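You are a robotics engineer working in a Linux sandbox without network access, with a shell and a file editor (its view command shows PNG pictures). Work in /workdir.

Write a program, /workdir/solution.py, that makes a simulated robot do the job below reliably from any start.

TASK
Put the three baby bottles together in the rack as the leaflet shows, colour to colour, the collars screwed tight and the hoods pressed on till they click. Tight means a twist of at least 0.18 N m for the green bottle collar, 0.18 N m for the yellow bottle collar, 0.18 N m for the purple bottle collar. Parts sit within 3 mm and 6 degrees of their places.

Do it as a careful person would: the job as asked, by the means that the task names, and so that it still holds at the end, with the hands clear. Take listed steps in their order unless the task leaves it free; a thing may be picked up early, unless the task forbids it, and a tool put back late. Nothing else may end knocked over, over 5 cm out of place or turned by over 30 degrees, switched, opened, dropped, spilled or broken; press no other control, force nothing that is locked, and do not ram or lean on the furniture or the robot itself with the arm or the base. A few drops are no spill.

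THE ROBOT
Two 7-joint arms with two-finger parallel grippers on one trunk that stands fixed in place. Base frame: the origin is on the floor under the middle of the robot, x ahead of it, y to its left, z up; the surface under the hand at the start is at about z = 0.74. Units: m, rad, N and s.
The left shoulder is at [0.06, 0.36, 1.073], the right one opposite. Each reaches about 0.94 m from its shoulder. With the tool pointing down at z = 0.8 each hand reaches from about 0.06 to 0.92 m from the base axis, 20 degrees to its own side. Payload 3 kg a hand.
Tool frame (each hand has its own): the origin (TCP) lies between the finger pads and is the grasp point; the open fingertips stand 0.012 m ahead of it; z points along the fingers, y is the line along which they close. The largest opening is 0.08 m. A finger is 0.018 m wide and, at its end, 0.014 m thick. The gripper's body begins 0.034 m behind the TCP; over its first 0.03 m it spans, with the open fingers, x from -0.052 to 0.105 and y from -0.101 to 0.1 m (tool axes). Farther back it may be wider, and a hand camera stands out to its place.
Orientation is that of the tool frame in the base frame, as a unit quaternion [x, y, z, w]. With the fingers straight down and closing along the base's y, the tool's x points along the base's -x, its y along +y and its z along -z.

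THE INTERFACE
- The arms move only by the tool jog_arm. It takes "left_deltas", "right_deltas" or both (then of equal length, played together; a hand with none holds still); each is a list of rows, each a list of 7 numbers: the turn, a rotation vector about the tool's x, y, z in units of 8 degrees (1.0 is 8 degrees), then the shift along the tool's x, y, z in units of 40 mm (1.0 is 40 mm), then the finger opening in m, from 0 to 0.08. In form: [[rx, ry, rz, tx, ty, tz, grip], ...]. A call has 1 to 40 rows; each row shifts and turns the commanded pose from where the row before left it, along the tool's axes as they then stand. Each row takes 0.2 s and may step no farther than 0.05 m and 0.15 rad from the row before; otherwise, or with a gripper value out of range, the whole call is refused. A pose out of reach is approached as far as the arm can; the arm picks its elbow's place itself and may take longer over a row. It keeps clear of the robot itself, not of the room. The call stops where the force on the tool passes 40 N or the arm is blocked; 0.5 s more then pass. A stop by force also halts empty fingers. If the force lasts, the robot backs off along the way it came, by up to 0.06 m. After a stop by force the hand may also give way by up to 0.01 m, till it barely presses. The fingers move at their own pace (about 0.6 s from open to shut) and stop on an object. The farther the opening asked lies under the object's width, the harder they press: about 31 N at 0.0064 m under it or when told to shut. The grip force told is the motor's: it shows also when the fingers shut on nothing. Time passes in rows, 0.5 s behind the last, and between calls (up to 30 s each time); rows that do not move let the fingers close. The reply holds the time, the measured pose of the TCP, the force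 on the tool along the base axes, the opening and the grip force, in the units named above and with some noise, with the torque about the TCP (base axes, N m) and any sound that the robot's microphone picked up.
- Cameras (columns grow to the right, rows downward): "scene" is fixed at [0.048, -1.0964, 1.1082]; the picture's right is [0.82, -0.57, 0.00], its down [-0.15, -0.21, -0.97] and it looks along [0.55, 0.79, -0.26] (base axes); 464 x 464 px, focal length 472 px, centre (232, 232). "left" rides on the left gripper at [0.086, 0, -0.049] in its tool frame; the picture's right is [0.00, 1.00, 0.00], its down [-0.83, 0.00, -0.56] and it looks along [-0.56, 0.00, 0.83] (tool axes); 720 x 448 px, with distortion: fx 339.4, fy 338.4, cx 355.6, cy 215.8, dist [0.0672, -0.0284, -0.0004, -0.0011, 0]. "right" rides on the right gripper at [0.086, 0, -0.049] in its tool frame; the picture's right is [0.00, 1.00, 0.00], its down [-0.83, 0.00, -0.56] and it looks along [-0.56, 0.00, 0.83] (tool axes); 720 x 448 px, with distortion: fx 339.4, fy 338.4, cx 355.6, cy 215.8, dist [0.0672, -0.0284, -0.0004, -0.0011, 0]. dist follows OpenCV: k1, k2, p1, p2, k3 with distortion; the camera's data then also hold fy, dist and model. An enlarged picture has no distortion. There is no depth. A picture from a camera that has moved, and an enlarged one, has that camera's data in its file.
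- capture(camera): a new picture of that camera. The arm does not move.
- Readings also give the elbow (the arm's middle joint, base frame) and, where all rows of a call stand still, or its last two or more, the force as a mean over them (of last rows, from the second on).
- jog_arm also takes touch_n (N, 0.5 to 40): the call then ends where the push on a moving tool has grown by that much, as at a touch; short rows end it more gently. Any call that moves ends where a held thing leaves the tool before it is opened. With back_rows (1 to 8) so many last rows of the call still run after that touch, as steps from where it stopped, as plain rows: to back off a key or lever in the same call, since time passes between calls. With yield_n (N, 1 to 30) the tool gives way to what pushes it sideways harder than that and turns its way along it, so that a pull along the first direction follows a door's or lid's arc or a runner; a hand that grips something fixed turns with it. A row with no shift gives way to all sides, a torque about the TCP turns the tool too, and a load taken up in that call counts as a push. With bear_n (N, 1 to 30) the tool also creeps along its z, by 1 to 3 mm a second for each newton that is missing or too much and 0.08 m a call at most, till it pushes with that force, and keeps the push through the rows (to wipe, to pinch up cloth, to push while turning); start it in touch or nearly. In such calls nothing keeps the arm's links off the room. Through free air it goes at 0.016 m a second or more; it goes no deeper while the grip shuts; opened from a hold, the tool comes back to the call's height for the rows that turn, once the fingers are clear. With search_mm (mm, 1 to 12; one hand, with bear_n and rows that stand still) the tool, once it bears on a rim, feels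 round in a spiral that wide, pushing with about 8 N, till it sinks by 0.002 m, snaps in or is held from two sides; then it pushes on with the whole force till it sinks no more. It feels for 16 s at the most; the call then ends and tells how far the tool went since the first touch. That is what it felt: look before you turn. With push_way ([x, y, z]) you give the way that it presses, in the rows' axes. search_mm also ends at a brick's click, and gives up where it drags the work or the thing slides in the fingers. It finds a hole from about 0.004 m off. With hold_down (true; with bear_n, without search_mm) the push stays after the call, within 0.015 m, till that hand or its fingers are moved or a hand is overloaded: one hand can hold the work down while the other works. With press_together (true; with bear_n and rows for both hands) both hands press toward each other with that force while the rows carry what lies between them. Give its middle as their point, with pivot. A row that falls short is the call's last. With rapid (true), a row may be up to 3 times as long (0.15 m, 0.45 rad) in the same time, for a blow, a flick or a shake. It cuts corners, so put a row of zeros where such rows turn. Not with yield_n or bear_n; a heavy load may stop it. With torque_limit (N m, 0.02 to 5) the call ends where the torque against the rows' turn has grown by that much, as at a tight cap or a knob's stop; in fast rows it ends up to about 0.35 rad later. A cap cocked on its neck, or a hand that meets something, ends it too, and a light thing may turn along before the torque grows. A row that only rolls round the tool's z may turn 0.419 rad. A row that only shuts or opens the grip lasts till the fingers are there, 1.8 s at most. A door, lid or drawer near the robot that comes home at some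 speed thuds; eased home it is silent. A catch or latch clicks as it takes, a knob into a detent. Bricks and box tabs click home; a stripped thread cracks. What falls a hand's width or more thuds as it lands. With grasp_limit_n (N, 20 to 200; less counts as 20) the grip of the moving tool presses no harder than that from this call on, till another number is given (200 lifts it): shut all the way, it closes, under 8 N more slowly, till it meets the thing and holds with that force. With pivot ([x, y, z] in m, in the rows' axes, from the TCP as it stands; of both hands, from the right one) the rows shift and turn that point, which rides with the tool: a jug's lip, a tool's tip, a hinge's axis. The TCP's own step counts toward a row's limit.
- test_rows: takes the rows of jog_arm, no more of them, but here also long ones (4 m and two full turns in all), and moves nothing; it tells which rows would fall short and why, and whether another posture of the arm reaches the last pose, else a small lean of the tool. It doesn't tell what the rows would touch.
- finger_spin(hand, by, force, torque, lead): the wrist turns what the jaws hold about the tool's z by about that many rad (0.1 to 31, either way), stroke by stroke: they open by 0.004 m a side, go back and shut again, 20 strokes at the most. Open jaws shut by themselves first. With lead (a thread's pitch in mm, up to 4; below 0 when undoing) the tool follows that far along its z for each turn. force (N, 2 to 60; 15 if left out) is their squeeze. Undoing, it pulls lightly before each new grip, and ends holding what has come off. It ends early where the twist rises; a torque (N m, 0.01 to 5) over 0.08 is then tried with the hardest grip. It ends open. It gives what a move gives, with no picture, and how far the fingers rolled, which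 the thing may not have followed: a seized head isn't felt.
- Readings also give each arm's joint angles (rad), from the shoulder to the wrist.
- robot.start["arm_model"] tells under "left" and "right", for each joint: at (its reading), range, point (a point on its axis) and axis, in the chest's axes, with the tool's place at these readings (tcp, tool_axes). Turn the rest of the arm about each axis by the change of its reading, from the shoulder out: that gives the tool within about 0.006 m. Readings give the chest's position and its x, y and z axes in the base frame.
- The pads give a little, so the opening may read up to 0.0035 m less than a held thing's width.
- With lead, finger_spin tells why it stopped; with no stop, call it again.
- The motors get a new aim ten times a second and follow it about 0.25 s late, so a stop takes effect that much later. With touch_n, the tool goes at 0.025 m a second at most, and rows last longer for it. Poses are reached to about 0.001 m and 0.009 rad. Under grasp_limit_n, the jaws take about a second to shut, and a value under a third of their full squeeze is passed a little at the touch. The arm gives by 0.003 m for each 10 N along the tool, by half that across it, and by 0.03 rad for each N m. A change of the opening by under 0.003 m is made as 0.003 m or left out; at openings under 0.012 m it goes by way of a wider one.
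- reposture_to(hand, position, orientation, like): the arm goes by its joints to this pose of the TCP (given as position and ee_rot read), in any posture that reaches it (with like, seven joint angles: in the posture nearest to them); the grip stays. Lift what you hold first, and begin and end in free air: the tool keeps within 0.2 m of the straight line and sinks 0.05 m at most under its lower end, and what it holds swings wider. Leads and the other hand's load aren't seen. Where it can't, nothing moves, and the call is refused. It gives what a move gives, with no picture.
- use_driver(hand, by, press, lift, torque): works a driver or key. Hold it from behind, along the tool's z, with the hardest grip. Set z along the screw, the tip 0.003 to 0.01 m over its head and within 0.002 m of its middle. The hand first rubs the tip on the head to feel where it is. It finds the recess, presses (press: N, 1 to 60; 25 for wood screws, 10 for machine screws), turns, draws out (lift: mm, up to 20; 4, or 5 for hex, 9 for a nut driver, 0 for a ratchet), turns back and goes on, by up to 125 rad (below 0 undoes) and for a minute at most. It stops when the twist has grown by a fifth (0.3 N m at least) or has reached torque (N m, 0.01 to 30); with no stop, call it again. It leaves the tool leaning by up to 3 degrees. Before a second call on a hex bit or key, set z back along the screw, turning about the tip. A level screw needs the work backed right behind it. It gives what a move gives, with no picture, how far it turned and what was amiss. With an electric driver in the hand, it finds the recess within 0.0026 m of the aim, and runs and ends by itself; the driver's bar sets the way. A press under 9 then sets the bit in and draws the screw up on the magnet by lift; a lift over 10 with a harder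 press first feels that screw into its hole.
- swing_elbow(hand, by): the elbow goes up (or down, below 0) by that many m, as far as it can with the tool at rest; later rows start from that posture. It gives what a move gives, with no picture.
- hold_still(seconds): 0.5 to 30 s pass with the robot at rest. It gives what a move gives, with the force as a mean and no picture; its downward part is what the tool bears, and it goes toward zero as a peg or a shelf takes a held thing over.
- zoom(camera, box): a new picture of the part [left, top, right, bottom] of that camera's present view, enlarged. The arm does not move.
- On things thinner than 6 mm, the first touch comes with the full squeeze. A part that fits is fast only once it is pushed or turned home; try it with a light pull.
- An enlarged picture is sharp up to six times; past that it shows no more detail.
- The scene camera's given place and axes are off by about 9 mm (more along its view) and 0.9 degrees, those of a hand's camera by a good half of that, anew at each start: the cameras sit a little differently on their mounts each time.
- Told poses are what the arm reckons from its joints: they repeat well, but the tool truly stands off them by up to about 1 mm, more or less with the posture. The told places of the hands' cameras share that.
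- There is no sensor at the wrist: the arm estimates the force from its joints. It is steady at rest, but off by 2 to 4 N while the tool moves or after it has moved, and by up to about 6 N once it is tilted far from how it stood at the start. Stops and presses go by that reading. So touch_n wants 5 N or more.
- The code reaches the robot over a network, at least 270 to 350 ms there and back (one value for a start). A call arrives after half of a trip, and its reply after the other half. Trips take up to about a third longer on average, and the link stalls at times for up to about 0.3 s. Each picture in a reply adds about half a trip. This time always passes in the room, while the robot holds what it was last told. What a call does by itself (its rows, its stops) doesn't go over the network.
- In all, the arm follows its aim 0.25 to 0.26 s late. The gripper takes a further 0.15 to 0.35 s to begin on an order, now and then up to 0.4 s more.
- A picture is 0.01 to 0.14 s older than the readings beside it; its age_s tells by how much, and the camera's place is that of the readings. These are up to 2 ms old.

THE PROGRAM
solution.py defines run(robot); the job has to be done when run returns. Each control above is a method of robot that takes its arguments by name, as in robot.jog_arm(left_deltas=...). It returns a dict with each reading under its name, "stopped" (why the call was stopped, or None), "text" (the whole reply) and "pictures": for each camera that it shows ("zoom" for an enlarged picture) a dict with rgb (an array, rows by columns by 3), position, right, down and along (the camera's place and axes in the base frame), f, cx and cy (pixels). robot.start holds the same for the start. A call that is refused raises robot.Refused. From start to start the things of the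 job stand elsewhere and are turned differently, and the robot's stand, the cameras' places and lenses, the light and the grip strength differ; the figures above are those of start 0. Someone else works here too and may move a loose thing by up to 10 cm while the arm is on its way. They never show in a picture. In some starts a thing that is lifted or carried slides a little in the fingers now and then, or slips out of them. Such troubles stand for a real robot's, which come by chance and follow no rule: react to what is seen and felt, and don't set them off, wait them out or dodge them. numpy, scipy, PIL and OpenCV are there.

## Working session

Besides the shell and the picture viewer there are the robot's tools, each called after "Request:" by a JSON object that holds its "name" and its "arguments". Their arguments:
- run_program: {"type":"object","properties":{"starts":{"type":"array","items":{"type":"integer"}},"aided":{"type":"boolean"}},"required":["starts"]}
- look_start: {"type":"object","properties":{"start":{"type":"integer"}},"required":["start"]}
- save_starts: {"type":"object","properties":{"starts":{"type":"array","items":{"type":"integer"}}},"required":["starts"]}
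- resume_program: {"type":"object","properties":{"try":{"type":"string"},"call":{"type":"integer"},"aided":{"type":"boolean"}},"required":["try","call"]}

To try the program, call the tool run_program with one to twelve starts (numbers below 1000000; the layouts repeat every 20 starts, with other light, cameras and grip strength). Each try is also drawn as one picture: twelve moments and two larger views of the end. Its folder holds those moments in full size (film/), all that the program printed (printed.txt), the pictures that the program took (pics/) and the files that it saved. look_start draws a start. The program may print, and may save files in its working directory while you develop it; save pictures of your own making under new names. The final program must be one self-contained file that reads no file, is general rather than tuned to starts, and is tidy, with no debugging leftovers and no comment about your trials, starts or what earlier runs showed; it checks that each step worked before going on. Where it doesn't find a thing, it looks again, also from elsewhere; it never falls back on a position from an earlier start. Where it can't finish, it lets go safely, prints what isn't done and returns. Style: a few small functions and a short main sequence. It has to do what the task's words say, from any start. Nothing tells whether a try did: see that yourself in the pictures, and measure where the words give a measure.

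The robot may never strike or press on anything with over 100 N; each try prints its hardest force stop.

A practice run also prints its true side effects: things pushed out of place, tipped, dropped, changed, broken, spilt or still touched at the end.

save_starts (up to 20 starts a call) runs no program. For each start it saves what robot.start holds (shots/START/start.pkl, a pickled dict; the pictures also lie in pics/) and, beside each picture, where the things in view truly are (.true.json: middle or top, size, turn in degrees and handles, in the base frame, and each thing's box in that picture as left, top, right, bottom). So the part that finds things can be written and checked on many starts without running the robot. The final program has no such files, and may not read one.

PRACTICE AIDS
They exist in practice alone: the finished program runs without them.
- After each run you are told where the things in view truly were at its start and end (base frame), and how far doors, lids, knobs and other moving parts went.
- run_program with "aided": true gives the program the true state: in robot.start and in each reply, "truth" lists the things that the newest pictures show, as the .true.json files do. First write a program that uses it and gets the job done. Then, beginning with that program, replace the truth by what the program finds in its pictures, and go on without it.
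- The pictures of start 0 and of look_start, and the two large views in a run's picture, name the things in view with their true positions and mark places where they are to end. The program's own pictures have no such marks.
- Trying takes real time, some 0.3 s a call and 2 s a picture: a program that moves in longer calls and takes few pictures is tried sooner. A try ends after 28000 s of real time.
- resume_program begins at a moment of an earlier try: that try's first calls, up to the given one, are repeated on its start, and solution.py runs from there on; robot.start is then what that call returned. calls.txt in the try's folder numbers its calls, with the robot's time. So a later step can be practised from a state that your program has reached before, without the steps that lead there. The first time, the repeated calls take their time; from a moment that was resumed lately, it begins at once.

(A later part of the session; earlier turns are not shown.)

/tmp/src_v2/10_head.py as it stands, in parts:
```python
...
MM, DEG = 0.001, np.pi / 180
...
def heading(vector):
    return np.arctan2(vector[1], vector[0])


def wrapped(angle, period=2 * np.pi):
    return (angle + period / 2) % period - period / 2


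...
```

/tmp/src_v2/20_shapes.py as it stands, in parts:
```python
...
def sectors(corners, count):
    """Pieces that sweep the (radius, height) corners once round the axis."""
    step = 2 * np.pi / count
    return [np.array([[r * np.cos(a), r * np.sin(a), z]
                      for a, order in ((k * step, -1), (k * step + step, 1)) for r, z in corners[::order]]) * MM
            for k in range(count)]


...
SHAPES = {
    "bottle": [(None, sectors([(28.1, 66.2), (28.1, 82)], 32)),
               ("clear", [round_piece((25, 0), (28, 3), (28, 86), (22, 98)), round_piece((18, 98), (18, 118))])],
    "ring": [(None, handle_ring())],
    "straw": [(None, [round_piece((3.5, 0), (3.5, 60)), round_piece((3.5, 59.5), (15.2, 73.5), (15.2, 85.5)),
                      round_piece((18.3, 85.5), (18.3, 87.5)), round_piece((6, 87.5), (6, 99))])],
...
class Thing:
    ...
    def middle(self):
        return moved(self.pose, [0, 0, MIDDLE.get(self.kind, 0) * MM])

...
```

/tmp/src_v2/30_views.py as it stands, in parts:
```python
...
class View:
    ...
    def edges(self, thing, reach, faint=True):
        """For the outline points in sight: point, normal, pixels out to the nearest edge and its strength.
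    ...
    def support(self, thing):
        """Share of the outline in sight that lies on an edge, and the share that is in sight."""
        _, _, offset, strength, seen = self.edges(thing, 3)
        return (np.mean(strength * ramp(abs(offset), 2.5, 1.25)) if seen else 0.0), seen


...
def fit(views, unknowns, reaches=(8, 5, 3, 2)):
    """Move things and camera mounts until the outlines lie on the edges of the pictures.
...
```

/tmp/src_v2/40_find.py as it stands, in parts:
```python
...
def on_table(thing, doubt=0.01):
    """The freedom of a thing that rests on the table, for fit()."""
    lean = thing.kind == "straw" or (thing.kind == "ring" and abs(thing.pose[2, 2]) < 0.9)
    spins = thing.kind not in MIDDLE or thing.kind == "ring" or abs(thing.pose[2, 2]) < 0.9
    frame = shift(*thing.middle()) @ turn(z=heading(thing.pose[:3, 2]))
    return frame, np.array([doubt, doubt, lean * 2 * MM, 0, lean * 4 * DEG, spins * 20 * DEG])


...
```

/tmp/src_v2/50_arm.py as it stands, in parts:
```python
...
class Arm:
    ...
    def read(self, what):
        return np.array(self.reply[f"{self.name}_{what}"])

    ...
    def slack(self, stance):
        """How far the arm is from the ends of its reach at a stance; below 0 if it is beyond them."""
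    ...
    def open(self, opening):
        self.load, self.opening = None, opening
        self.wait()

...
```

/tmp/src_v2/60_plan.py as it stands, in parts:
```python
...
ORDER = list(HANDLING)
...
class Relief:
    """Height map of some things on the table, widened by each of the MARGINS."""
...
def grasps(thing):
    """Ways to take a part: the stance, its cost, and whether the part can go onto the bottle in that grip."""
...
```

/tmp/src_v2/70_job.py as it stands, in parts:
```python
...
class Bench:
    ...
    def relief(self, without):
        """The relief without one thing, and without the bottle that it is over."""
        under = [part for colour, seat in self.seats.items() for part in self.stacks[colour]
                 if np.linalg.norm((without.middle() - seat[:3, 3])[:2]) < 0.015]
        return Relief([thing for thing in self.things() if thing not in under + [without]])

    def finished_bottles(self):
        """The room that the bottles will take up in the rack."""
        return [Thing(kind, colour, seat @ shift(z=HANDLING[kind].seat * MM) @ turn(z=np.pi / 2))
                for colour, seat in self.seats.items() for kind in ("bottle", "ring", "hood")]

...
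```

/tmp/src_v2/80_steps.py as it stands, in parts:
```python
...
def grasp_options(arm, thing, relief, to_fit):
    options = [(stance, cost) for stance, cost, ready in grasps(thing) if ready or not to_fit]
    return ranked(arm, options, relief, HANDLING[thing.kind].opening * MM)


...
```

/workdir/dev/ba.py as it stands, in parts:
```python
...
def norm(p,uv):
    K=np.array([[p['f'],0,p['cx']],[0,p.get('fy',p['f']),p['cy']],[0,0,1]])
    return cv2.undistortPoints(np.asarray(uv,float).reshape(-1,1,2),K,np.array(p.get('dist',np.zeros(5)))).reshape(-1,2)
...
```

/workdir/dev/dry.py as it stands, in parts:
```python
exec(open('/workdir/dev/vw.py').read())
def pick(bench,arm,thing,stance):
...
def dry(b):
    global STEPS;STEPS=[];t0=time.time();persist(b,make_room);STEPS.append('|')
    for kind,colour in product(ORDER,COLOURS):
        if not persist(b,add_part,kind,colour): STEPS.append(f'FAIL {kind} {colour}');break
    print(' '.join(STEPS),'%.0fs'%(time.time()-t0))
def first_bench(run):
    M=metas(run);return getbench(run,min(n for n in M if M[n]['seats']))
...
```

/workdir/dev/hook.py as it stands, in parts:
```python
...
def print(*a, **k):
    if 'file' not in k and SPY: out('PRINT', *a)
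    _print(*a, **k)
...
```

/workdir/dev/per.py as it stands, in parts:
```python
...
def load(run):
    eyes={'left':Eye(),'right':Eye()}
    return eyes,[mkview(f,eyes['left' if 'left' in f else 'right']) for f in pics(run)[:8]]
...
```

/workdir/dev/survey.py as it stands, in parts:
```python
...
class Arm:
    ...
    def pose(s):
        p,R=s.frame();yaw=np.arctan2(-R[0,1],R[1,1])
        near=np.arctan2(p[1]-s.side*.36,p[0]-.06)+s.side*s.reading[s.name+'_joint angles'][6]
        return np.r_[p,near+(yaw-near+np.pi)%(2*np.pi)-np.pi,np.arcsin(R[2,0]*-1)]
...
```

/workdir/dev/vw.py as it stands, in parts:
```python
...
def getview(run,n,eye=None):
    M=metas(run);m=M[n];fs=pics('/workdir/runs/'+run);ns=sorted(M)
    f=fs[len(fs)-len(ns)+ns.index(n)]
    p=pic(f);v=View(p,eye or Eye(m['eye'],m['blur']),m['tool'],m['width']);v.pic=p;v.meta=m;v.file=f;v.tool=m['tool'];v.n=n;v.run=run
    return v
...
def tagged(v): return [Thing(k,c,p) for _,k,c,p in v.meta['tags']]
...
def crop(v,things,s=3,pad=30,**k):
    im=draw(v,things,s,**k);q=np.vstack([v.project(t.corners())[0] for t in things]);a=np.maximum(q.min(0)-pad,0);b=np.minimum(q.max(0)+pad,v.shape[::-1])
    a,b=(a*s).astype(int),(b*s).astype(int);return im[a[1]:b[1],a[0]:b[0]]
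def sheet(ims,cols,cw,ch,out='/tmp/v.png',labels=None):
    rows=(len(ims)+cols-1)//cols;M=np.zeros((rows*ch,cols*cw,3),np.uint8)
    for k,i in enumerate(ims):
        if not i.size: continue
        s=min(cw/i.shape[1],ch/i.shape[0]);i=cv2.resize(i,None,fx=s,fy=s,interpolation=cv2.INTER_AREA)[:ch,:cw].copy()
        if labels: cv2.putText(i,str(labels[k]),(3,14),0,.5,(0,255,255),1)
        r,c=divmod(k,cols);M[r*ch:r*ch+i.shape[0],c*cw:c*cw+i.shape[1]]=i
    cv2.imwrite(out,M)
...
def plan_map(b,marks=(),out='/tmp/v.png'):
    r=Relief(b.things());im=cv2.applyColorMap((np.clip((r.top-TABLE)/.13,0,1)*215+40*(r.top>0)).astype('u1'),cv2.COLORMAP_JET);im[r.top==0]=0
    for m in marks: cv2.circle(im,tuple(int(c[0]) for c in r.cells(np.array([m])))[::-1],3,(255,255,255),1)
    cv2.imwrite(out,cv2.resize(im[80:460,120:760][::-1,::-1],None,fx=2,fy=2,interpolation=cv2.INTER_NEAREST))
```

```bash
cd /workdir; sed -n '/\[319 /,/\[330 /p' runs/026_start52/log.txt | cut -c1-200; sed -n '/\[296 /,/\[304 /p' runs/026_start41/log.txt | cut -c1-200; sed -n 319,331p runs/026_start52/calls.txt;  sed -n '/\[340 /,/\[352 /p' runs/026_start59/log.txt | cut -c1-200; sed -n '/\[412 /,/\[425 /p' runs/026_start52/log.txt | cut -c1-200;sed -n '/\[270 /,/\[280 /p' runs/026_start56/log.txt | cut -c1-200
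```

```text
[319 564s] grip blue straw [-0.4 -0.6  0.3] lean -1.1 sup 0.99/0.99 pic 319 err [ 0.4 -0.5  0.1] tilt 1.3/1 | before err [-0.6 -0.2 -0.1] tilt 0.3/1 [15.3 54.6] w 10.8
[322 570s] entry [  0.    0.1 -36.7] F [-0.5 -1.8  2.3]
[323 574s] depth [ -1.2   1.1 -37.1] F [-0.3 -1.   2.7]
[324 575s] depth [ -1.8   1.9 -33.6] F [-0.6 -1.1  2.4]
[326 589s] depth [ -1.9   1.  -29.5] F [-0.8 -0.7  2.8]
[329 604s] depth [ -1.7   1.3 -24. ] F [-0.6 -0.4  2. ]
[330 605s] PRINT Trouble: the blue straw doesn't go into its place
[296 526s] entry [-0.  -0.4 -4.6] F [0.1 0.8 0.7]
[297 527s] depth [ -0.8   0.4 -20.2] F [-0.7 -0.5 -0.8]
[298 530s] depth [-1.5 -0.6 -9.8] F [-1.2  1.6  1. ]
[300 544s] depth [-2.3 -0.5 -0.3] F [-0.6  1.8  6.3]
[304 548s] inspect blue straw off [-0.5  0.5  0. ] sup 0.48 seen 0.72 pic 304 err [-1.5  0.   0. ] tilt 0.0/0
319 564.8 s capture
320 566.0 s jog_arm
321 568.6 s jog_arm
322 570.3 s jog_arm
323 573.5 s jog_arm
324 574.9 s jog_arm
325 587.8 s jog_arm
326 588.8 s jog_arm
327 589.8 s jog_arm
328 602.6 s jog_arm
329 603.6 s jog_arm
330 604.7 s jog_arm
331 605.7 s jog_arm
[340 564s] grip SLID beige teat [ 2.9 -0.3 -2.3] lean -1.1 sup 0.79/0.43 pic 340 err [-1.8 -1.2  3.1] tilt 1.2/1 | before err [ 1.3 -0.1  0.8] tilt 0.6/1 [14.8  0.2] w 22.6
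[342 567s] entry [-0.3  0.1 -8.9] F [ 0.3 -0.8  2.7]
[343 569s]   STOP stopped in row 7 (right hand): touch [] {'touch_n': 8} [0.5449, -0.2747, 0.8929] [-0.8, -1.9, 4.0] 0.0257
[343 569s] depth [ -0.9   0.6 -11.7] F [-0.8 -1.9  4. ]
[344 571s]   STOP stopped in row 4 (right hand): touch [] {'touch_n': 10} [0.5449, -0.274, 0.8923] [0.3, -1.9, 4.8] 0.0261
[344 571s] depth [ -0.8  -0.1 -11.1] F [ 0.3 -1.9  4.8]
[345 575s]   STOP stopped in row 2 (right hand): it sank and bears again, or is held from two sides ['the right tool went since the first touch: [-0.0008, 0.0001, -0.0084]'] {'bear_n': 8, 'search_mm':
[346 576s] depth [-0.3 -0.2 -1.5] F [ 0.5 -1.3  8.3]
[350 580s] inspect beige teat off [1.4 1.2 0. ] sup 0.91 seen 0.99 pic 350 err [ 0.1 -0.1 -0. ] tilt 0.0/0
[353 583s] follow green collar [413.5 -85.6 750. ] sup 1.00 seen 0.99 pic 353 err [-0.5  0.4  0. ] tilt 0.0/0
[359 592s] picked green collar right [15.1  0.1] w 46.4
[362 595s] grip green collar [ 0.1 -0.1 -0. ] lean 0.1 sup 0.96/1.00 pic 362 err [ 0.  -0.2  0.4] tilt 0.5/0 | before err [ 0.1 -0.   0.4] tilt 0.4/0 [29.9  0.2] w 46.4
[366 602s] entry [-0.4 -0.2 -3.6] F [ 0.4 -1.6  1.4]
[367 604s] depth [0.9 0.1 0.2] F [ 1.  -0.4  4.6]
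[371 608s] inspect green collar off [-0.1 -0.2  0. ] sup 0.41 seen 0.99 pic 371 err [-0.2  0.1  0. ] tilt 0.0/0
[377 624s] stroke green turned 270 [] left 4.8 [541.  -25.2 882. ] [-1.4  1.1 16.6] w 41.0
[386 641s] stroke green turned 270 [] left 2.5 [541.4 -24.8 880.6] [ 0.1 -1.6 18.6] w 41.0
[395 656s]   STOP stopped in row 9 (right hand): the force on the tool passed its limit at 40 N (the readings are from after the stop) [] {'bear_n': 26, 'torque_limit': 0.3} [0.5427, -0.0231, 0.8791] 
[397 659s]   STOP stopped in row 1 (right hand): the force on the tool passed its limit at 41 N (the readings are from after the stop) [] {'bear_n': 26} [0.544, -0.0223, 0.8785] [-0.4, -1.0, 1.9] 0.04
[404 666s] stroke green turned 205 [-10.  -8.   1.  12.  -2.  -3.  -3.  -2.] left 0.8 [546.5 -22.  877.7] [-4.6 -6.2 27.8] w 41.0
[413 680s]   STOP stopped in row 6 (right hand): the torque grew by the amount asked [] {'bear_n': 26, 'torque_limit': 0.3} [0.542, -0.0215, 0.8784] [0.3, -1.7, 3.4] 0.0413
[422 690s] stroke green turned 145 [36. 61. 54. 53. 70. 61. 51. 39.] left 0.0 [543.7 -20.4 876.8] [-5.1 -4.  25.9] w 41.3
[429 698s] handles green ring [541.  -22.5 827. ] sup 0.46 seen 1.00 pic 429 err [ 0.   0.5 -0. ] tilt 0.0/0 yaw 34.6/35.0
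[438 712s] handles green ring [541.5 -25.3 827. ] sup 0.48 seen 1.00 pic 438 err [0.5 0.7 0. ] tilt 0.0/0 yaw 90.1/-90.0
[441 717s] follow yellow collar [306.8 101.2 750. ] sup 1.00 seen 0.99 pic 441 err [-0.2  0.2  0. ] tilt 0.0/0
[447 726s] picked yellow collar right [59.7  0.3] w 46.8
[450 730s] grip yellow collar [-0.5  0.2  0.7] lean -0.3 sup 1.00/1.00 pic 450 err [ 1.1  0.9 -1. ] tilt 0.3/0 | before err [ 0.8  0.5 -0.3] tilt 0.3/0 [30.3  0.2] w 46.8
[454 736s] entry [-0.3  0.7 -3.1] F [ 0.6 -0.8  2.2]
[455 738s] depth [-0.4 -0.5 -0.3] F [ 0.4 -0.6  4.8]
[459 742s] inspect yellow collar off [1.5 0.6 0. ] sup 0.43 seen 0.99 pic 459 err [0.2 0.1 0. ] tilt 0.0/0
[465 758s] stroke yellow turned 270 [] left 4.7 [ 543.2 -148.8  882.7] [ 0.7 -3.6 17.4] w 41.0
[473 775s] stroke yellow turned 269 [] left 2.5 [ 543.9 -148.9  880.8] [ 1.  -2.2 16.6] w 41.0
[482 792s] stroke yellow turned 269 [] left 0.3 [ 543.  -148.1  876.9] [-2.8 -2.9 23.9] w 41.0
[492 806s]   STOP stopped in row 3 (right hand): the torque grew by the amount asked [] {'bear_n': 26, 'torque_limit': 0.3} [0.543, -0.1475, 0.8775] [0.1, -1.3, 5.2] 0.041
[501 817s] stroke yellow turned 80 [ 0. -2. 10.  8. 10. -3.  6. 42.] left 0.0 [ 544.1 -148.1  874.5] [-5.2 -6.8 25.5] w 41.0
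[511 830s]   STOP stopped in row 2 (right hand): the torque grew by the amount asked [] {'bear_n': 26, 'torque_limit': 0.3} [0.5432, -0.1481, 0.8772] [-0.9, -0.9, 6.1] 0.0417
[520 840s] stroke yellow turned 45 [38. 33. 58. 55. 31. 37. 38. 49.] left 0.0 [ 544.4 -147.2  875.5] [-6.7 -3.8 26.7] w 42.1
[527 847s] handles yellow ring [ 542.9 -147.6  827. ] sup 0.47 seen 1.00 pic 527 err [ 0.9 -0.6 -0. ] tilt 0.0/0 yaw 37.2/37.0
[536 860s] handles yellow ring [ 542.8 -150.3  827. ] sup 0.50 seen 1.00 pic 536 err [-0.2  0.7 -0. ] tilt 0.0/0 yaw 90.3/-90.0
[539 864s] follow purple collar [ 354.4 -195.5  750. ] sup 1.00 seen 0.99 pic 539 
[545 873s] picked purple collar right [45.   0.1] w 46.8
[548 876s] grip purple collar [ 0.1 -0.1  0.6] lean 0.1 sup 1.00/1.00 pic 548  | before  [30.1  0.3] w 46.8
[552 882s] entry [-0.6  0.3 -4.8] F [-1.1 -0.6  2.1]
[553 885s]   STOP stopped in row 6 (right hand): touch [] {'touch_n': 8} [0.5418, -0.2741, 0.8838] [-0.5, -1.8, 1.4] 0.0468
[553 885s] depth [-0.3 -0.5 -8.3] F [-0.5 -1.8  1.4]
[554 886s] depth [-0.6 -0.3 -0.4] F [-1.  -0.5  4.4]
[558 890s] inspect purple collar off [1.3 1.4 0. ] sup 0.40 seen 0.99 pic 558 
[564 906s] stroke purple turned 270 [] left 4.7 [ 544.3 -273.6  882.6] [-2.2 -0.4 18.1] w 41.7
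[572 922s] stroke purple turned 269 [] left 2.5 [ 543.8 -274.3  880.8] [ 1.2 -2.7 17.4] w 41.3
[581 939s] stroke purple turned 269 [] left 0.3 [ 543.4 -272.4  877. ] [-6.  -2.6 25.5] w 41.3
[590 953s]   STOP stopped in row 5 (right hand): the torque grew by the amount asked [] {'bear_n': 26, 'torque_limit': 0.3} [0.5451, -0.2738, 0.8767] [-1.5, -2.2, 6.9] 0.041
[599 963s] stroke purple turned 116 [34. 44. 48. 25. 64. 61. 64. 27.] left 0.0 [ 544.1 -273.6  874.8] [-8.6 -4.8 25. ] w 41.0
[605 970s] handles purple ring [ 545.  -273.1  827. ] sup 0.44 seen 1.00 pic 605 err [ 0.  -0.1 -0. ] tilt 0.0/0 yaw 40.4/41.0
[614 983s] handles purple ring [ 541.7 -274.6  827. ] sup 0.48 seen 1.00 pic 614 err [ 0.7  0.4 -0. ] tilt 0.0/0 yaw 90.3/-89.0
[617 988s] follow green hood [ 363.3 -312.4  764. ] sup 0.90 seen 0.99 pic 617 err [ 0.3 -0.4  0. ] tilt 0.0/0
[623 997s] picked green hood right [15.1  0.2] w 45.2
[626 1002s] grip SLID green hood [ 3.6 -0.8 -0.4] lean 1.8 sup 0.80/0.87 pic 626 err [-1.9 -1.   3. ] tilt 2.0/0 | before err [0.2 1.  2.6] tilt 0.2/0 [29.9  0.1] w 44.9
[630 1008s] entry [ 0.3  0.4 -4.1] F [ 1.2 -1.5  3.2]
[631 1010s]   STOP stopped in row 3 (right hand): touch [] {'touch_n': 6} [0.5418, -0.0235, 0.9002] [-0.8, -2.2, 0.6] 0.048
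[632 1012s]   note None ['heard: snap'] {'bear_n': 22, 'grasp_limit_n': 22} [0.5442, -0.0229, 0.8923] [-2.8, -3.8, 22.2] 0.048
[637 1017s] inspect green hood off [3.1 1.5 0. ] sup 0.50 seen 0.99 pic 637 err [0.  0.6 0. ] tilt 0.0/0
[640 1022s] follow yellow hood [ 449.5 -501.3  764. ] sup 0.79 seen 0.99 pic 640 err [0.5 0.7 0. ] tilt 0.0/0
[646 1031s] picked yellow hood right [-30.3  -0.3] w 45.2
[650 1038s] grip SLID yellow hood [-0.9  0.1  2. ] lean 2.8 sup 0.79/0.96 pic 650 err [ 1.4  1.4 -2.6] tilt 2.9/0 | before err [-0.1 -0.1 -0.6] tilt 0.1/0 [45.  -0.1] w 45.2
[654 1044s] entry [-0.4  0.4 -4.1] F [-0.5 -1.6  1.6]
[655 1047s]   STOP stopped in row 9 (right hand): touch [] {'touch_n': 6} [0.5415, -0.1499, 0.8909] [-0.8, -1.2, 4.2] 0.0484
[656 1049s]   note None ['heard: snap'] {'bear_n': 22, 'grasp_limit_n': 22} [0.5431, -0.149, 0.8887] [-0.1, -1.4, 22.0] 0.0484
[661 1054s] inspect yellow hood off [ 0.3 -0.8  0. ] sup 0.27 seen 0.99 pic 661 err [0.  0.2 0. ] tilt 0.0/0
[664 1059s] follow purple hood [ 447.9 -609.7  764. ] sup 0.96 seen 0.99 pic 664 
[670 1068s] picked purple hood right [-30.    0.1] w 44.1
[673 1072s] grip SLID purple hood [-2.2  0.5  1.3] lean 0.2 sup 0.79/0.89 pic 673  | before  [45.   0.3] w 44.1
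[676 1077s] entry [-0.1 -0.2 -5.6] F [-0.7 -0.1  2. ]
[677 1080s]   STOP stopped in row 9 (right hand): touch [] {'touch_n': 6} [0.5422, -0.2751, 0.89] [-1.1, -1.7, 2.5] 0.0468
[678 1083s]   note None ['heard: snap'] {'bear_n': 22, 'grasp_limit_n': 22} [0.5428, -0.2746, 0.8881] [-2.5, -1.1, 21.6] 0.0468
[682 1086s] inspect purple hood off [-0.2 -1.4  0. ] sup 0.39 seen 0.99 pic 682 
[683 1090s] end real 1734 cpu 42
[412 721s] grip SLID beige teat [ 3.6 -0.9  2.9] lean 3.9 sup 0.76/0.37 pic 412 err [-0.8 -1.6  1.7] tilt 3.9/0 | before err [ 1.2 -0.1  4.6] tilt 0.1/0 [15.4 -0.3] w 22.7
[416 726s] entry [ 0.1 -0.5 -3.7] F [ 0.7 -0.9  0.6]
[417 728s]   STOP stopped in row 5 (right hand): touch [] {'touch_n': 8} [0.6947, -0.2737, 0.8995] [0.6, -1.0, 2.1] 0.0227
[417 728s] depth [ -1.   -0.  -12.5] F [ 0.6 -1.   2.1]
[418 730s]   STOP stopped in row 6 (right hand): touch [] {'touch_n': 10} [0.6949, -0.2735, 0.894] [0.2, -0.2, 1.0] 0.0257
[418 730s] depth [-1.3 -0.3 -7. ] F [ 0.2 -0.2  1. ]
[419 748s]   note None ['the right tool went since the first touch: [0.0002, -0.0015, -0.0015]'] {'bear_n': 8, 'search_mm': 3} [0.6948, -0.275, 0.8869] [0.3, 0.8, 10.4] 0.0261
[422 751s] depth [-0.4  2.5 -0.5] F [0.9 0.6 5.2]
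[426 754s] inspect beige teat off [ 1.4 -0.2  0. ] sup 0.91 seen 0.99 pic 426 err [ 1.1 -0.5 -0. ] tilt 0.0/0
[429 758s] follow green collar [ 487.2 -232.1  750. ] sup 1.00 seen 0.99 pic 429 err [ 0.2 -0.1  0. ] tilt 0.0/0
[435 768s] picked green collar right [14.9  0.1] w 47.0
[438 771s] grip green collar [0.1 0.1 0.4] lean 0.0 sup 1.00/1.00 pic 438 err [ 0.3  0.  -0.4] tilt 0.1/0 | before err [ 0.4  0.  -0. ] tilt 0.2/0 [29.9  0. ] w 47.0
[441 776s] entry [ 0.2 -0.2 -6.8] F [ 1.2 -0.8  1. ]
[442 779s] depth [0.1 0.  0.1] F [ 0.8 -1.6  1.4]
[445 782s] inspect green collar off [ 0.8 -0.7  0. ] sup 0.38 seen 0.99 pic 445 err [ 0.9 -0.8  0. ] tilt 0.0/0
[451 798s] stroke green turned 270 [] left 4.8 [693.3 -25.5 883. ] [-2.9 -2.4 18.2] w 40.9
[461 816s] stroke green turned 269 [] left 2.5 [693.8 -25.5 880.2] [-0.9  0.9 17.5] w 40.9
[470 833s] stroke green turned 269 [] left 0.3 [694.3 -25.1 875.7] [-2.5 -2.1 25.5] w 41.0
[480 849s]   STOP stopped in row 5 (right hand): the torque grew by the amount asked [] {'bear_n': 26, 'torque_limit': 0.3} [0.6935, -0.0237, 0.8772] [-0.3, -1.4, 5.4] 0.041
[489 859s] stroke green turned 117 [63. 82. 53. 59. 78. 73. 64. 55.] left 0.0 [693.  -22.8 875.1] [-9.3 -3.6 26.9] w 41.2
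[496 867s] handles green ring [694.6 -25.6 827. ] sup 0.44 seen 1.00 pic 496 err [ 0.6 -1.6 -0. ] tilt 0.0/0 yaw 36.2/36.0
[505 882s] handles green ring [692.9 -27.2 827. ] sup 0.44 seen 1.00 pic 505 err [ 0.9 -0.2  0. ] tilt 0.0/0 yaw 89.8/-90.0
[508 885s] follow yellow collar [592.1  20.2 750. ] sup 0.99 seen 0.99 pic 508 err [ 1.1 -0.8  0. ] tilt 0.0/0
[514 894s] picked yellow collar right [-0.   0.1] w 46.6
[517 898s] grip SLID yellow collar [-0.8  1.   0.2] lean -0.0 sup 0.83/0.99 pic 517 err [ 0.4  0.8 -0.1] tilt 0.1/0 | before err [ 0.2 -0.4  0.1] tilt 0.2/0 [29.8 -0. ] w 46.6
[521 904s] entry [ 0.2  0.3 -4.4] F [ 2.6 -0.8  0.4]
[522 906s]   STOP stopped in row 6 (right hand): touch [] {'touch_n': 8} [0.6908, -0.1516, 0.8862] [1.2, -1.1, 2.5] 0.0466
[522 906s] depth [ -0.1  -0.4 -10. ] F [ 1.2 -1.1  2.5]
[523 908s]   STOP stopped in row 5 (right hand): touch [] {'touch_n': 10} [0.6909, -0.1516, 0.8858] [1.4, -0.5, 3.9] 0.0466
[523 908s] depth [-0.2 -0.5 -9.6] F [ 1.4 -0.5  3.9]
[524 923s]   STOP stopped in row 2 (right hand): it sank and bears again, or is held from two sides ['the right tool went since the first touch: [0.0006, 0.002, -0.0099]'] {'bear_n': 8, 'search_mm': 3
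[525 924s] depth [-1.  -2.6  0.4] F [ 0.5 -0.7  3.7]
[528 927s] inspect yellow collar off [1.8 1.  0. ] sup 0.40 seen 0.99 pic 528 err [ 0.4 -0.4 -0. ] tilt 0.0/0
[534 943s] stroke yellow turned 269 [] left 4.8 [ 694.2 -149.4  883.4] [-4.3 -1.7 18.1] w 41.9
[543 960s] stroke yellow turned 269 [] left 2.5 [ 694.1 -149.6  881.3] [ 0.7 -1.9 16.6] w 41.9
[552 978s] stroke yellow turned 270 [] left 0.3 [ 694.7 -149.2  877.4] [-4.  -2.3 24.9] w 41.9
[562 994s]   STOP stopped in row 5 (right hand): the torque grew by the amount asked [] {'bear_n': 26, 'torque_limit': 0.3} [0.695, -0.1504, 0.8766] [0.6, -1.4, 5.2] 0.041
[571 1004s] stroke yellow turned 125 [63. 58. 38. 80. 75. 68. 72. 64.] left 0.0 [ 693.9 -150.3  875.2] [-10.   -4.6  25.6] w 41.2
[578 1012s] handles yellow ring [ 694.  -148.8  827. ] sup 0.48 seen 1.00 pic 578 err [ 1.  -0.8 -0. ] tilt 0.0/0 yaw 49.9/-130.0
[587 1025s] handles yellow ring [ 693.7 -150.1  827. ] sup 0.51 seen 1.00 pic 587 err [ 0.7 -1.1 -0. ] tilt 0.0/0 yaw 90.1/90.0
[590 1030s] follow purple collar [550.3 -86.8 750. ] sup 1.00 seen 0.99 pic 590 
[596 1040s] picked purple collar right [29.9  0.3] w 46.4
[599 1043s] grip purple collar [-0.2 -0.2 -0.5] lean -0.1 sup 1.00/1.00 pic 599  | before  [30.1  0.1] w 46.4
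[603 1050s] entry [-0.8  0.6 -4.7] F [ 2.2 -0.6 -0.1]
[604 1052s]   STOP stopped in row 6 (right hand): touch [] {'touch_n': 8} [0.6932, -0.2753, 0.8832] [2.7, 0.0, 0.7] 0.0464
[604 1052s] depth [-0.4 -0.1 -6.2] F [2.7 0.  0.7]
[605 1053s] depth [-0.4  0.5  0.2] F [ 1.8  0.6 -0.2]
[608 1056s] inspect purple collar off [1.3 0.1 0. ] sup 0.43 seen 0.99 pic 608 
[614 1074s] stroke purple turned 270 [] left 4.8 [ 694.3 -274.7  883. ] [-3.3  0.7 18.3] w 40.9
[623 1092s] stroke purple turned 269 [] left 2.5 [ 694.6 -275.8  880.9] [-0.9 -1.  17.9] w 40.9
[632 1108s] stroke purple turned 269 [] left 0.3 [ 694.6 -274.3  876.7] [-4.   0.  24.2] w 41.0
[641 1123s]   STOP stopped in row 4 (right hand): the torque grew by the amount asked [] {'bear_n': 26, 'torque_limit': 0.3} [0.6957, -0.2742, 0.878] [-1.8, -1.1, 5.7] 0.041
[650 1133s] stroke purple turned 107 [44. 65. 58. 52. 29. 65. 74. 54.] left 0.0 [ 696.5 -273.8  875.2] [-7.  -0.6 24.4] w 41.2
[657 1141s] handles purple ring [ 695.4 -273.6  827. ] sup 0.51 seen 1.00 pic 657 err [ 0.4 -0.6 -0. ] tilt 0.0/0 yaw 64.1/65.0
[666 1155s] handles purple ring [ 692.6 -276.6  827. ] sup 0.55 seen 1.00 pic 666 err [ 0.6 -0.6 -0. ] tilt 0.0/0 yaw 90.7/-89.0
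[669 1158s] follow green hood [ 569.9 -490.9  764. ] sup 0.93 seen 0.99 pic 669 err [-0.1 -0.9  0. ] tilt 0.0/0
[675 1168s] picked green hood right [-15.1  -0.1] w 43.7
[678 1172s] grip SLID green hood [ 1.1 -0.6 -1.1] lean 0.6 sup 0.97/0.87 pic 678 err [-0.7 -0.8  0.8] tilt 0.6/0 | before err [-0.2  0.1 -0.3] tilt 0.2/0 [30.1  0.1] w 43.7
[681 1178s] entry [-0.2  0.2 -6.5] F [1.1 1.3 1.8]
[682 1180s]   STOP stopped in row 9 (right hand): touch [] {'touch_n': 6} [0.6942, -0.0252, 0.8907] [1.6, 0.5, 3.4] 0.0472
[683 1183s]   note None ['heard: snap'] {'bear_n': 22, 'grasp_limit_n': 22} [0.6957, -0.0248, 0.888] [0.1, -1.8, 21.5] 0.047
[689 1189s] inspect green hood off [1.4 1.4 0. ] sup 0.54 seen 0.99 pic 689 err [ 1.1 -0.2  0. ] tilt 0.0/0
[692 1194s] follow yellow hood [ 501.  -396.1  764. ] sup 0.80 seen 0.99 pic 692 err [-0.  -0.1  0. ] tilt 0.0/0
[698 1203s] picked yellow hood right [-0.1  0.3] w 44.6
[701 1207s] grip SLID yellow hood [-1.1 -0.9  0.4] lean -1.1 sup 0.87/0.99 pic 701 err [ 0.1 -0.3 -0. ] tilt 1.0/0 | before err [-0.7  0.3  0.4] tilt 0.1/0 [14.9  0.2] w 44.6
[703 1211s] entry [-0.2 -0.  -9. ] F [0.4 0.4 0.7]
[704 1213s]   STOP stopped in row 7 (right hand): touch [] {'touch_n': 6} [0.6921, -0.1488, 0.8985] [1.0, 0.9, 1.6] 0.0479
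[705 1215s]   note None ['heard: snap'] {'bear_n': 22, 'grasp_limit_n': 22} [0.694, -0.1489, 0.8884] [2.1, -0.3, 23.1] 0.0475
[711 1223s] inspect yellow hood off [-0.1 -0.3  0. ] sup 0.30 seen 0.99 pic 711 err [-0.2 -1.  -0. ] tilt 0.0/0
[717 1236s] follow purple hood [ 876.8 -484.1  764. ] sup 0.99 seen 0.99 pic 717 
[723 1245s] picked purple hood right [15.3 15.3] w 44.8
[725 1249s] grip purple hood [ 1.   0.2 -0.5] lean -0.3 sup 0.96/0.98 pic 725  | before  [29.7 15.5] w 44.8
[727 1253s]   STOP stopped in row 6 (right hand): touch [] {'touch_n': 6} [0.5189, -0.1607, 0.7645] [0.8, 0.3, 1.9] 0.0448
[729 1256s] passed purple hood right [30.1 15.3] w 65.9
[732 1258s] follow purple hood [ 519.7 -161.   764.1] sup 0.86 seen 0.99 pic 732 
[738 1267s] picked purple hood right [29.7 -0.4] w 44.8
[741 1270s] grip SLID purple hood [ 1.   0.1 -1.5] lean -0.2 sup 0.89/0.93 pic 741  | before  [15.2 -0.2] w 44.8
[743 1275s] entry [-0.   0.1 -8.4] F [1.4 0.  1.2]
[744 1277s]   STOP stopped in row 5 (right hand): touch [] {'touch_n': 6} [0.6948, -0.2747, 0.8981] [1.2, -0.1, 0.9] 0.0481
[745 1279s]   note None ['heard: snap'] {'bear_n': 22, 'grasp_limit_n': 22} [0.6967, -0.2749, 0.8897] [-2.4, 1.1, 23.0] 0.0481
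[750 1284s] inspect purple hood off [ 0.6 -0.8  0. ] sup 0.51 seen 0.99 pic 750 
[751 1290s] end real 1926 cpu 34
```

```bash
cd /workdir; python - <<'E'
import pickle,numpy as np
np.set_printoptions(precision=3,suppress=True)
s=pickle.load(open('shots/0/start.pkl','rb'))
for k,v in s['arm_model']['right'].items(): print(k,np.array(v).tolist())
E
grep -h "  test" runs/026_start*/log.txt | sed 's/.*test//' | cut -c1-200 | sed 's/short by [0-9. a-z]*rad//' | sort | uniq -c | sort -rn | head
```

```text
at [0.18186, 0.21066, 0.07871, 1.80554, -0.01798, 1.12626, 0.26581]
range [[-2.86234, 2.86234], [-1.72788, 1.72788], [-2.86234, 2.86234], [0.10472, 3.03687], [-2.86234, 2.86234], [-0.57596, 3.12414], [-3.64774, 2.07694]]
point [[0.06, -0.36, 0.0], [0.06, -0.36, 0.0], [0.125, -0.348, 0.309], [0.2029, -0.3271, 0.2918], [0.572, -0.2279, 0.2011], [0.572, -0.2279, 0.2011], [0.6568, -0.2047, 0.094]]
axis [[0.0, 0.0, 1.0], [-0.1808, 0.9835, 0.0], [0.2057, 0.0378, 0.9779], [-0.2558, 0.9666, 0.0164], [0.8708, 0.2378, -0.4302], [-0.2633, 0.9647, 0.0002], [-0.0003, 0.0002, -1.0]]
slides [False, False, False, False, False, False, False]
tcp [0.6568, -0.2047, -0.006]
tool_axes [[-1.0, -0.0006, 0.0003], [-0.0006, 1.0, 0.0002], [-0.0003, 0.0002, -1.0]]
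      1  right hand would fall short: row 7 (row 7: joint 1, 2 at its end (1 is at the shoulder); ; another posture of the arm reaches the last pose)
      1  right hand would fall short: row 6, 7 (row 6: joint 1 at its end (1 is at the shoulder); ; another posture of the arm reaches the last pose)
      1  right hand would fall short: row 5, 6, 7 (row 5: joint 1 at its end (1 is at the shoulder); ; another posture of the arm reaches the last po
      1  right hand would fall short: row 4 (row 4: joint 1 at its end (1 is at the shoulder); ; another posture of the arm reaches the last pose)
      1  right hand would fall short: row 3, 4 (row 3: joint 1, 7 at its end (1 is at the shoulder); ; another posture of the arm reaches the last pos
      1  right hand would fall short: row 3, 4 (row 3: joint 1, 7 at its end (1 is at the shoulder); ; another posture of the arm reaches the last po
      1  right hand would fall short: row 2, 3 (row 2: joint 1 at its end (1 is at the shoulder); ; another posture of the arm reaches the last pose)
      1  right hand would fall short: row 2 (row 2: joint 6 at its end (1 is at the shoulder); ; another posture of the arm reaches the last pose)
      1  right hand would fall short: row 1, 2 (row 1: joint 6 at its end (1 is at the shoulder); ; another posture of the arm reaches the last pose)
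```

```bash
cd /workdir; python - <<'E'
exec(open('/workdir/dev/dry.py').read())
ims=[]
for run in ('026_start44','026_start57','026_start59'):
    b=first_bench(run)
    for t in b.loose:
        rel=b.relief(without=t)
        n=[len(grasp_options(a,t,rel,False)) for a in b.arms]
        full=Relief(b.fixtures+b.finished_bottles()+[p for p in b.loose if p is not t and ORDER.index(p.kind)>=ORDER.index(t.kind)])
        m=[len(grasp_options(a,t,full,False)) for a in b.arms]
        if sum(n)<3 or sum(m)<3: print(run,t,t.middle().round(3),np.degrees(heading(t.pose[:3,2])).round(),n,m,[round(max(a.slack(np.array([*s[:3],wrapped(s[3])+k*2*np.pi,s[4]])) for s,_,_ in grasps(t) for k in(-1,0,1)),3) for a in b.arms])
    plan_map(b,out='/tmp/p.png');ims.append(cv2.imread('/tmp/p.png')[100:600,250:1150])
sheet(ims,2,900,500)
E
```

```text
026_start44 beige teat [ 0.788 -0.008  0.759] 0.0 [0, 0] [0, 0] [np.float64(0.066), np.float64(0.073)]
026_start57 blue straw [ 0.704 -0.619  0.752] 82.0 [0, 0] [0, 0] [np.float64(-0.268), np.float64(0.115)]
026_start57 blue straw [ 0.863 -0.597  0.752] 57.0 [0, 0] [0, 0] [np.float64(-0.416), np.float64(-0.022)]
026_start59 beige teat [ 0.618 -0.027  0.759] 0.0 [2, 2] [0, 0] [np.float64(0.192), np.float64(0.219)]
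026_start59 blue straw [ 0.288 -0.468  0.75 ] 11.0 [0, 0] [0, 0] [np.float64(-0.062), np.float64(0.181)]
026_start59 blue straw [ 0.325 -0.508  0.751] 13.0 [0, 2] [0, 2] [np.float64(-0.11), np.float64(0.219)]
```

View /tmp/v.png

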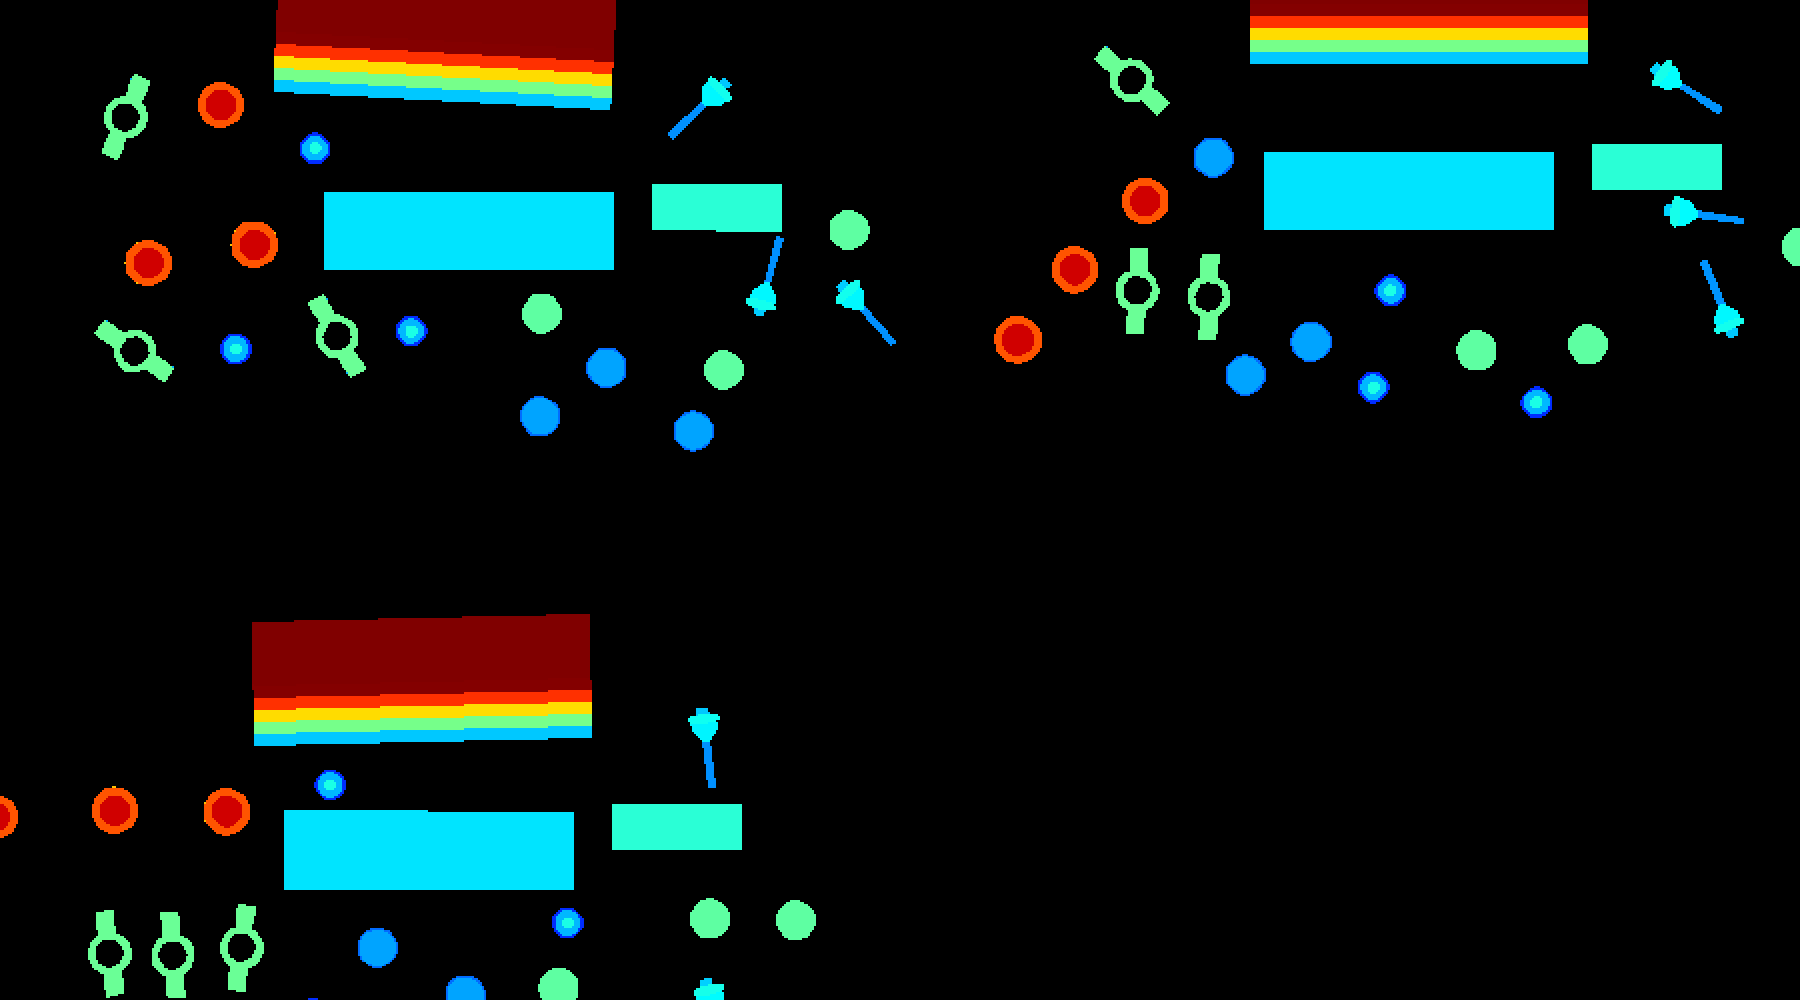

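```bash
cd /workdir
python - <<'E'
exec(open('/workdir/dev/vw.py').read())
from scipy.optimize import minimize
V=[]
for run,n in (('026_start56',132),('026_start56',114),('026_start47',211),('026_start49',168),('026_start49',176),('026_start56',156),('026_start56',176)):
    v=getview(run,n);t=[x for x in tagged(v) if x.kind=='ring'][-1];V.append((v,t))
def model(p):
    a,b,c,d,e,f,g,h,i,w=p
    legs=[[(25,44),(25,a),(b-2.5,44),(b,a)],[(b-2.5,44),(b,a),(c-6,d-2),(c,d)],[(c-6,d),(c,d),(e-6,f),(e,f)],[(e-6,f),(e,f),(g-6,0),(g,0)]]
    return [(None,sectors([(19,h),(26,h),(26,i),(19,i)],24)+[np.array([[s*x,y,z] for x,z in leg for y in(-w,w)])*MM for leg in legs for s in(-1,1)])]
def cost(p):
    SHAPES['ring']=model(p);c=0
    for v,t in V:
        _,_,o,s,_=v.edges(t,8);c+=np.sum(s*np.minimum(abs(o),4))/np.sum(s)
    return c/len(V)
print([round(v.support(t)[0],2) for v,t in V])
p=np.array([49.5,42,50,41,52.5,22,50,44,50,10.])
for it in range(3):
    SHAPES['ring']=model(p)
    for v,t in V: fit([v],{t:on_table(t) if v.n!=176 or v.run!='026_start49' else (v.tool,np.array([2*MM]*3+[DEG]*3))},(6,3,2))
    for step in (1,.5,.25):
        for k in range(len(p)):
            p=min((p+step*m*(np.arange(len(p))==k) for m in(0,-1,1,-2,2)),key=cost)
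    print(p,cost(p),[round(v.support(t)[0],2) for v,t in V])
sheet([crop(v,[t]) for v,t in V[:6]],3,500,400)
E
python - <<'E'
import pickle,glob,numpy as np
for f in sorted(glob.glob('/workdir/runs/02[46]_*/views.pkl')):
    M=pickle.load(open(f,'rb'));last=None;seen={}
    for n in sorted(M):
        m=M[n]
        for x in m['truth']:
            c=np.array(x['centre']);k=x['name']
            if c[2]>0.803: continue
            known=[t for t in m['things'] if t[0] in k and (t[1] in k or t[0] in('teat','straw')) and (t[0]!='bottle' or 'baby' in k)]
            if not m['seats'] or not known: continue
            mid={"bottle":59,"ring":25,"straw":49.5,"teat":19,"collar":10,"hood":24}
            d=min(np.linalg.norm(t[2][:3,3]+t[2][:3,2]*mid[t[0]]/1000-c) for t in known)
            key=(k,round(c[0],2),round(c[1],2))
            if .012<d and key not in seen and len(known)==(3 if 'teat' in k or 'straw' in k else 1):
                seen[key]=1;print(f[14:25],n,k,c,'off %.0f'%(d*1000),'hand dist %.0f'%(1000*np.linalg.norm(m['tool'][:2,3]-c[:2])),[t[:3] for t in m['tags']][:1])
E
```

```text
[np.float64(0.72), np.float64(0.86), np.float64(0.68), np.float64(0.9), np.float64(0.86), np.float64(0.77), np.float64(0.84)]
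[49.5  40.5  50.5  41.   52.25 24.25 50.   44.   50.   10.  ] 0.602745617551997 [np.float64(0.93), np.float64(0.93), np.float64(0.9), np.float64(0.99), np.float64(0.98), np.float64(0.83), np.float64(0.9)]
[49.5  40.   50.5  41.   52.25 24.5  50.   44.   50.   10.  ] 0.5946857766097373 [np.float64(0.92), np.float64(0.94), np.float64(0.89), np.float64(1.0), np.float64(0.98), np.float64(0.84), np.float64(0.92)]
[49.5  40.25 50.5  41.   52.25 24.5  50.   44.   50.   10.  ] 0.5977243456756287 [np.float64(0.93), np.float64(0.95), np.float64(0.9), np.float64(1.0), np.float64(0.97), np.float64(0.84), np.float64(0.91)]
024_start40 442 yellow bottle collar [0.61  0.246 0.75 ] off 64 hand dist 64 [('follow', 'collar', 'yellow')]
024_start40 449 yellow bottle collar [0.612 0.279 0.75 ] off 39 hand dist 38 [('follow', 'collar', 'yellow')]
026_start44 225 vent straw [ 0.495 -0.008  0.752] off 13 hand dist 57 [('follow', 'straw', 'blue')]
026_start46 410 bottle teat [ 0.68  -0.156  0.751] off 164 hand dist 149 [('follow', 'teat', 'beige')]
026_start51 36 vent straw [ 0.688 -0.431  0.776] off 25 hand dist 648 [('follow', 'bottle', 'green')]
026_start56 123 green handle ring [ 0.438 -0.053  0.758] off 69 hand dist 69 [('follow', 'ring', 'green')]
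```

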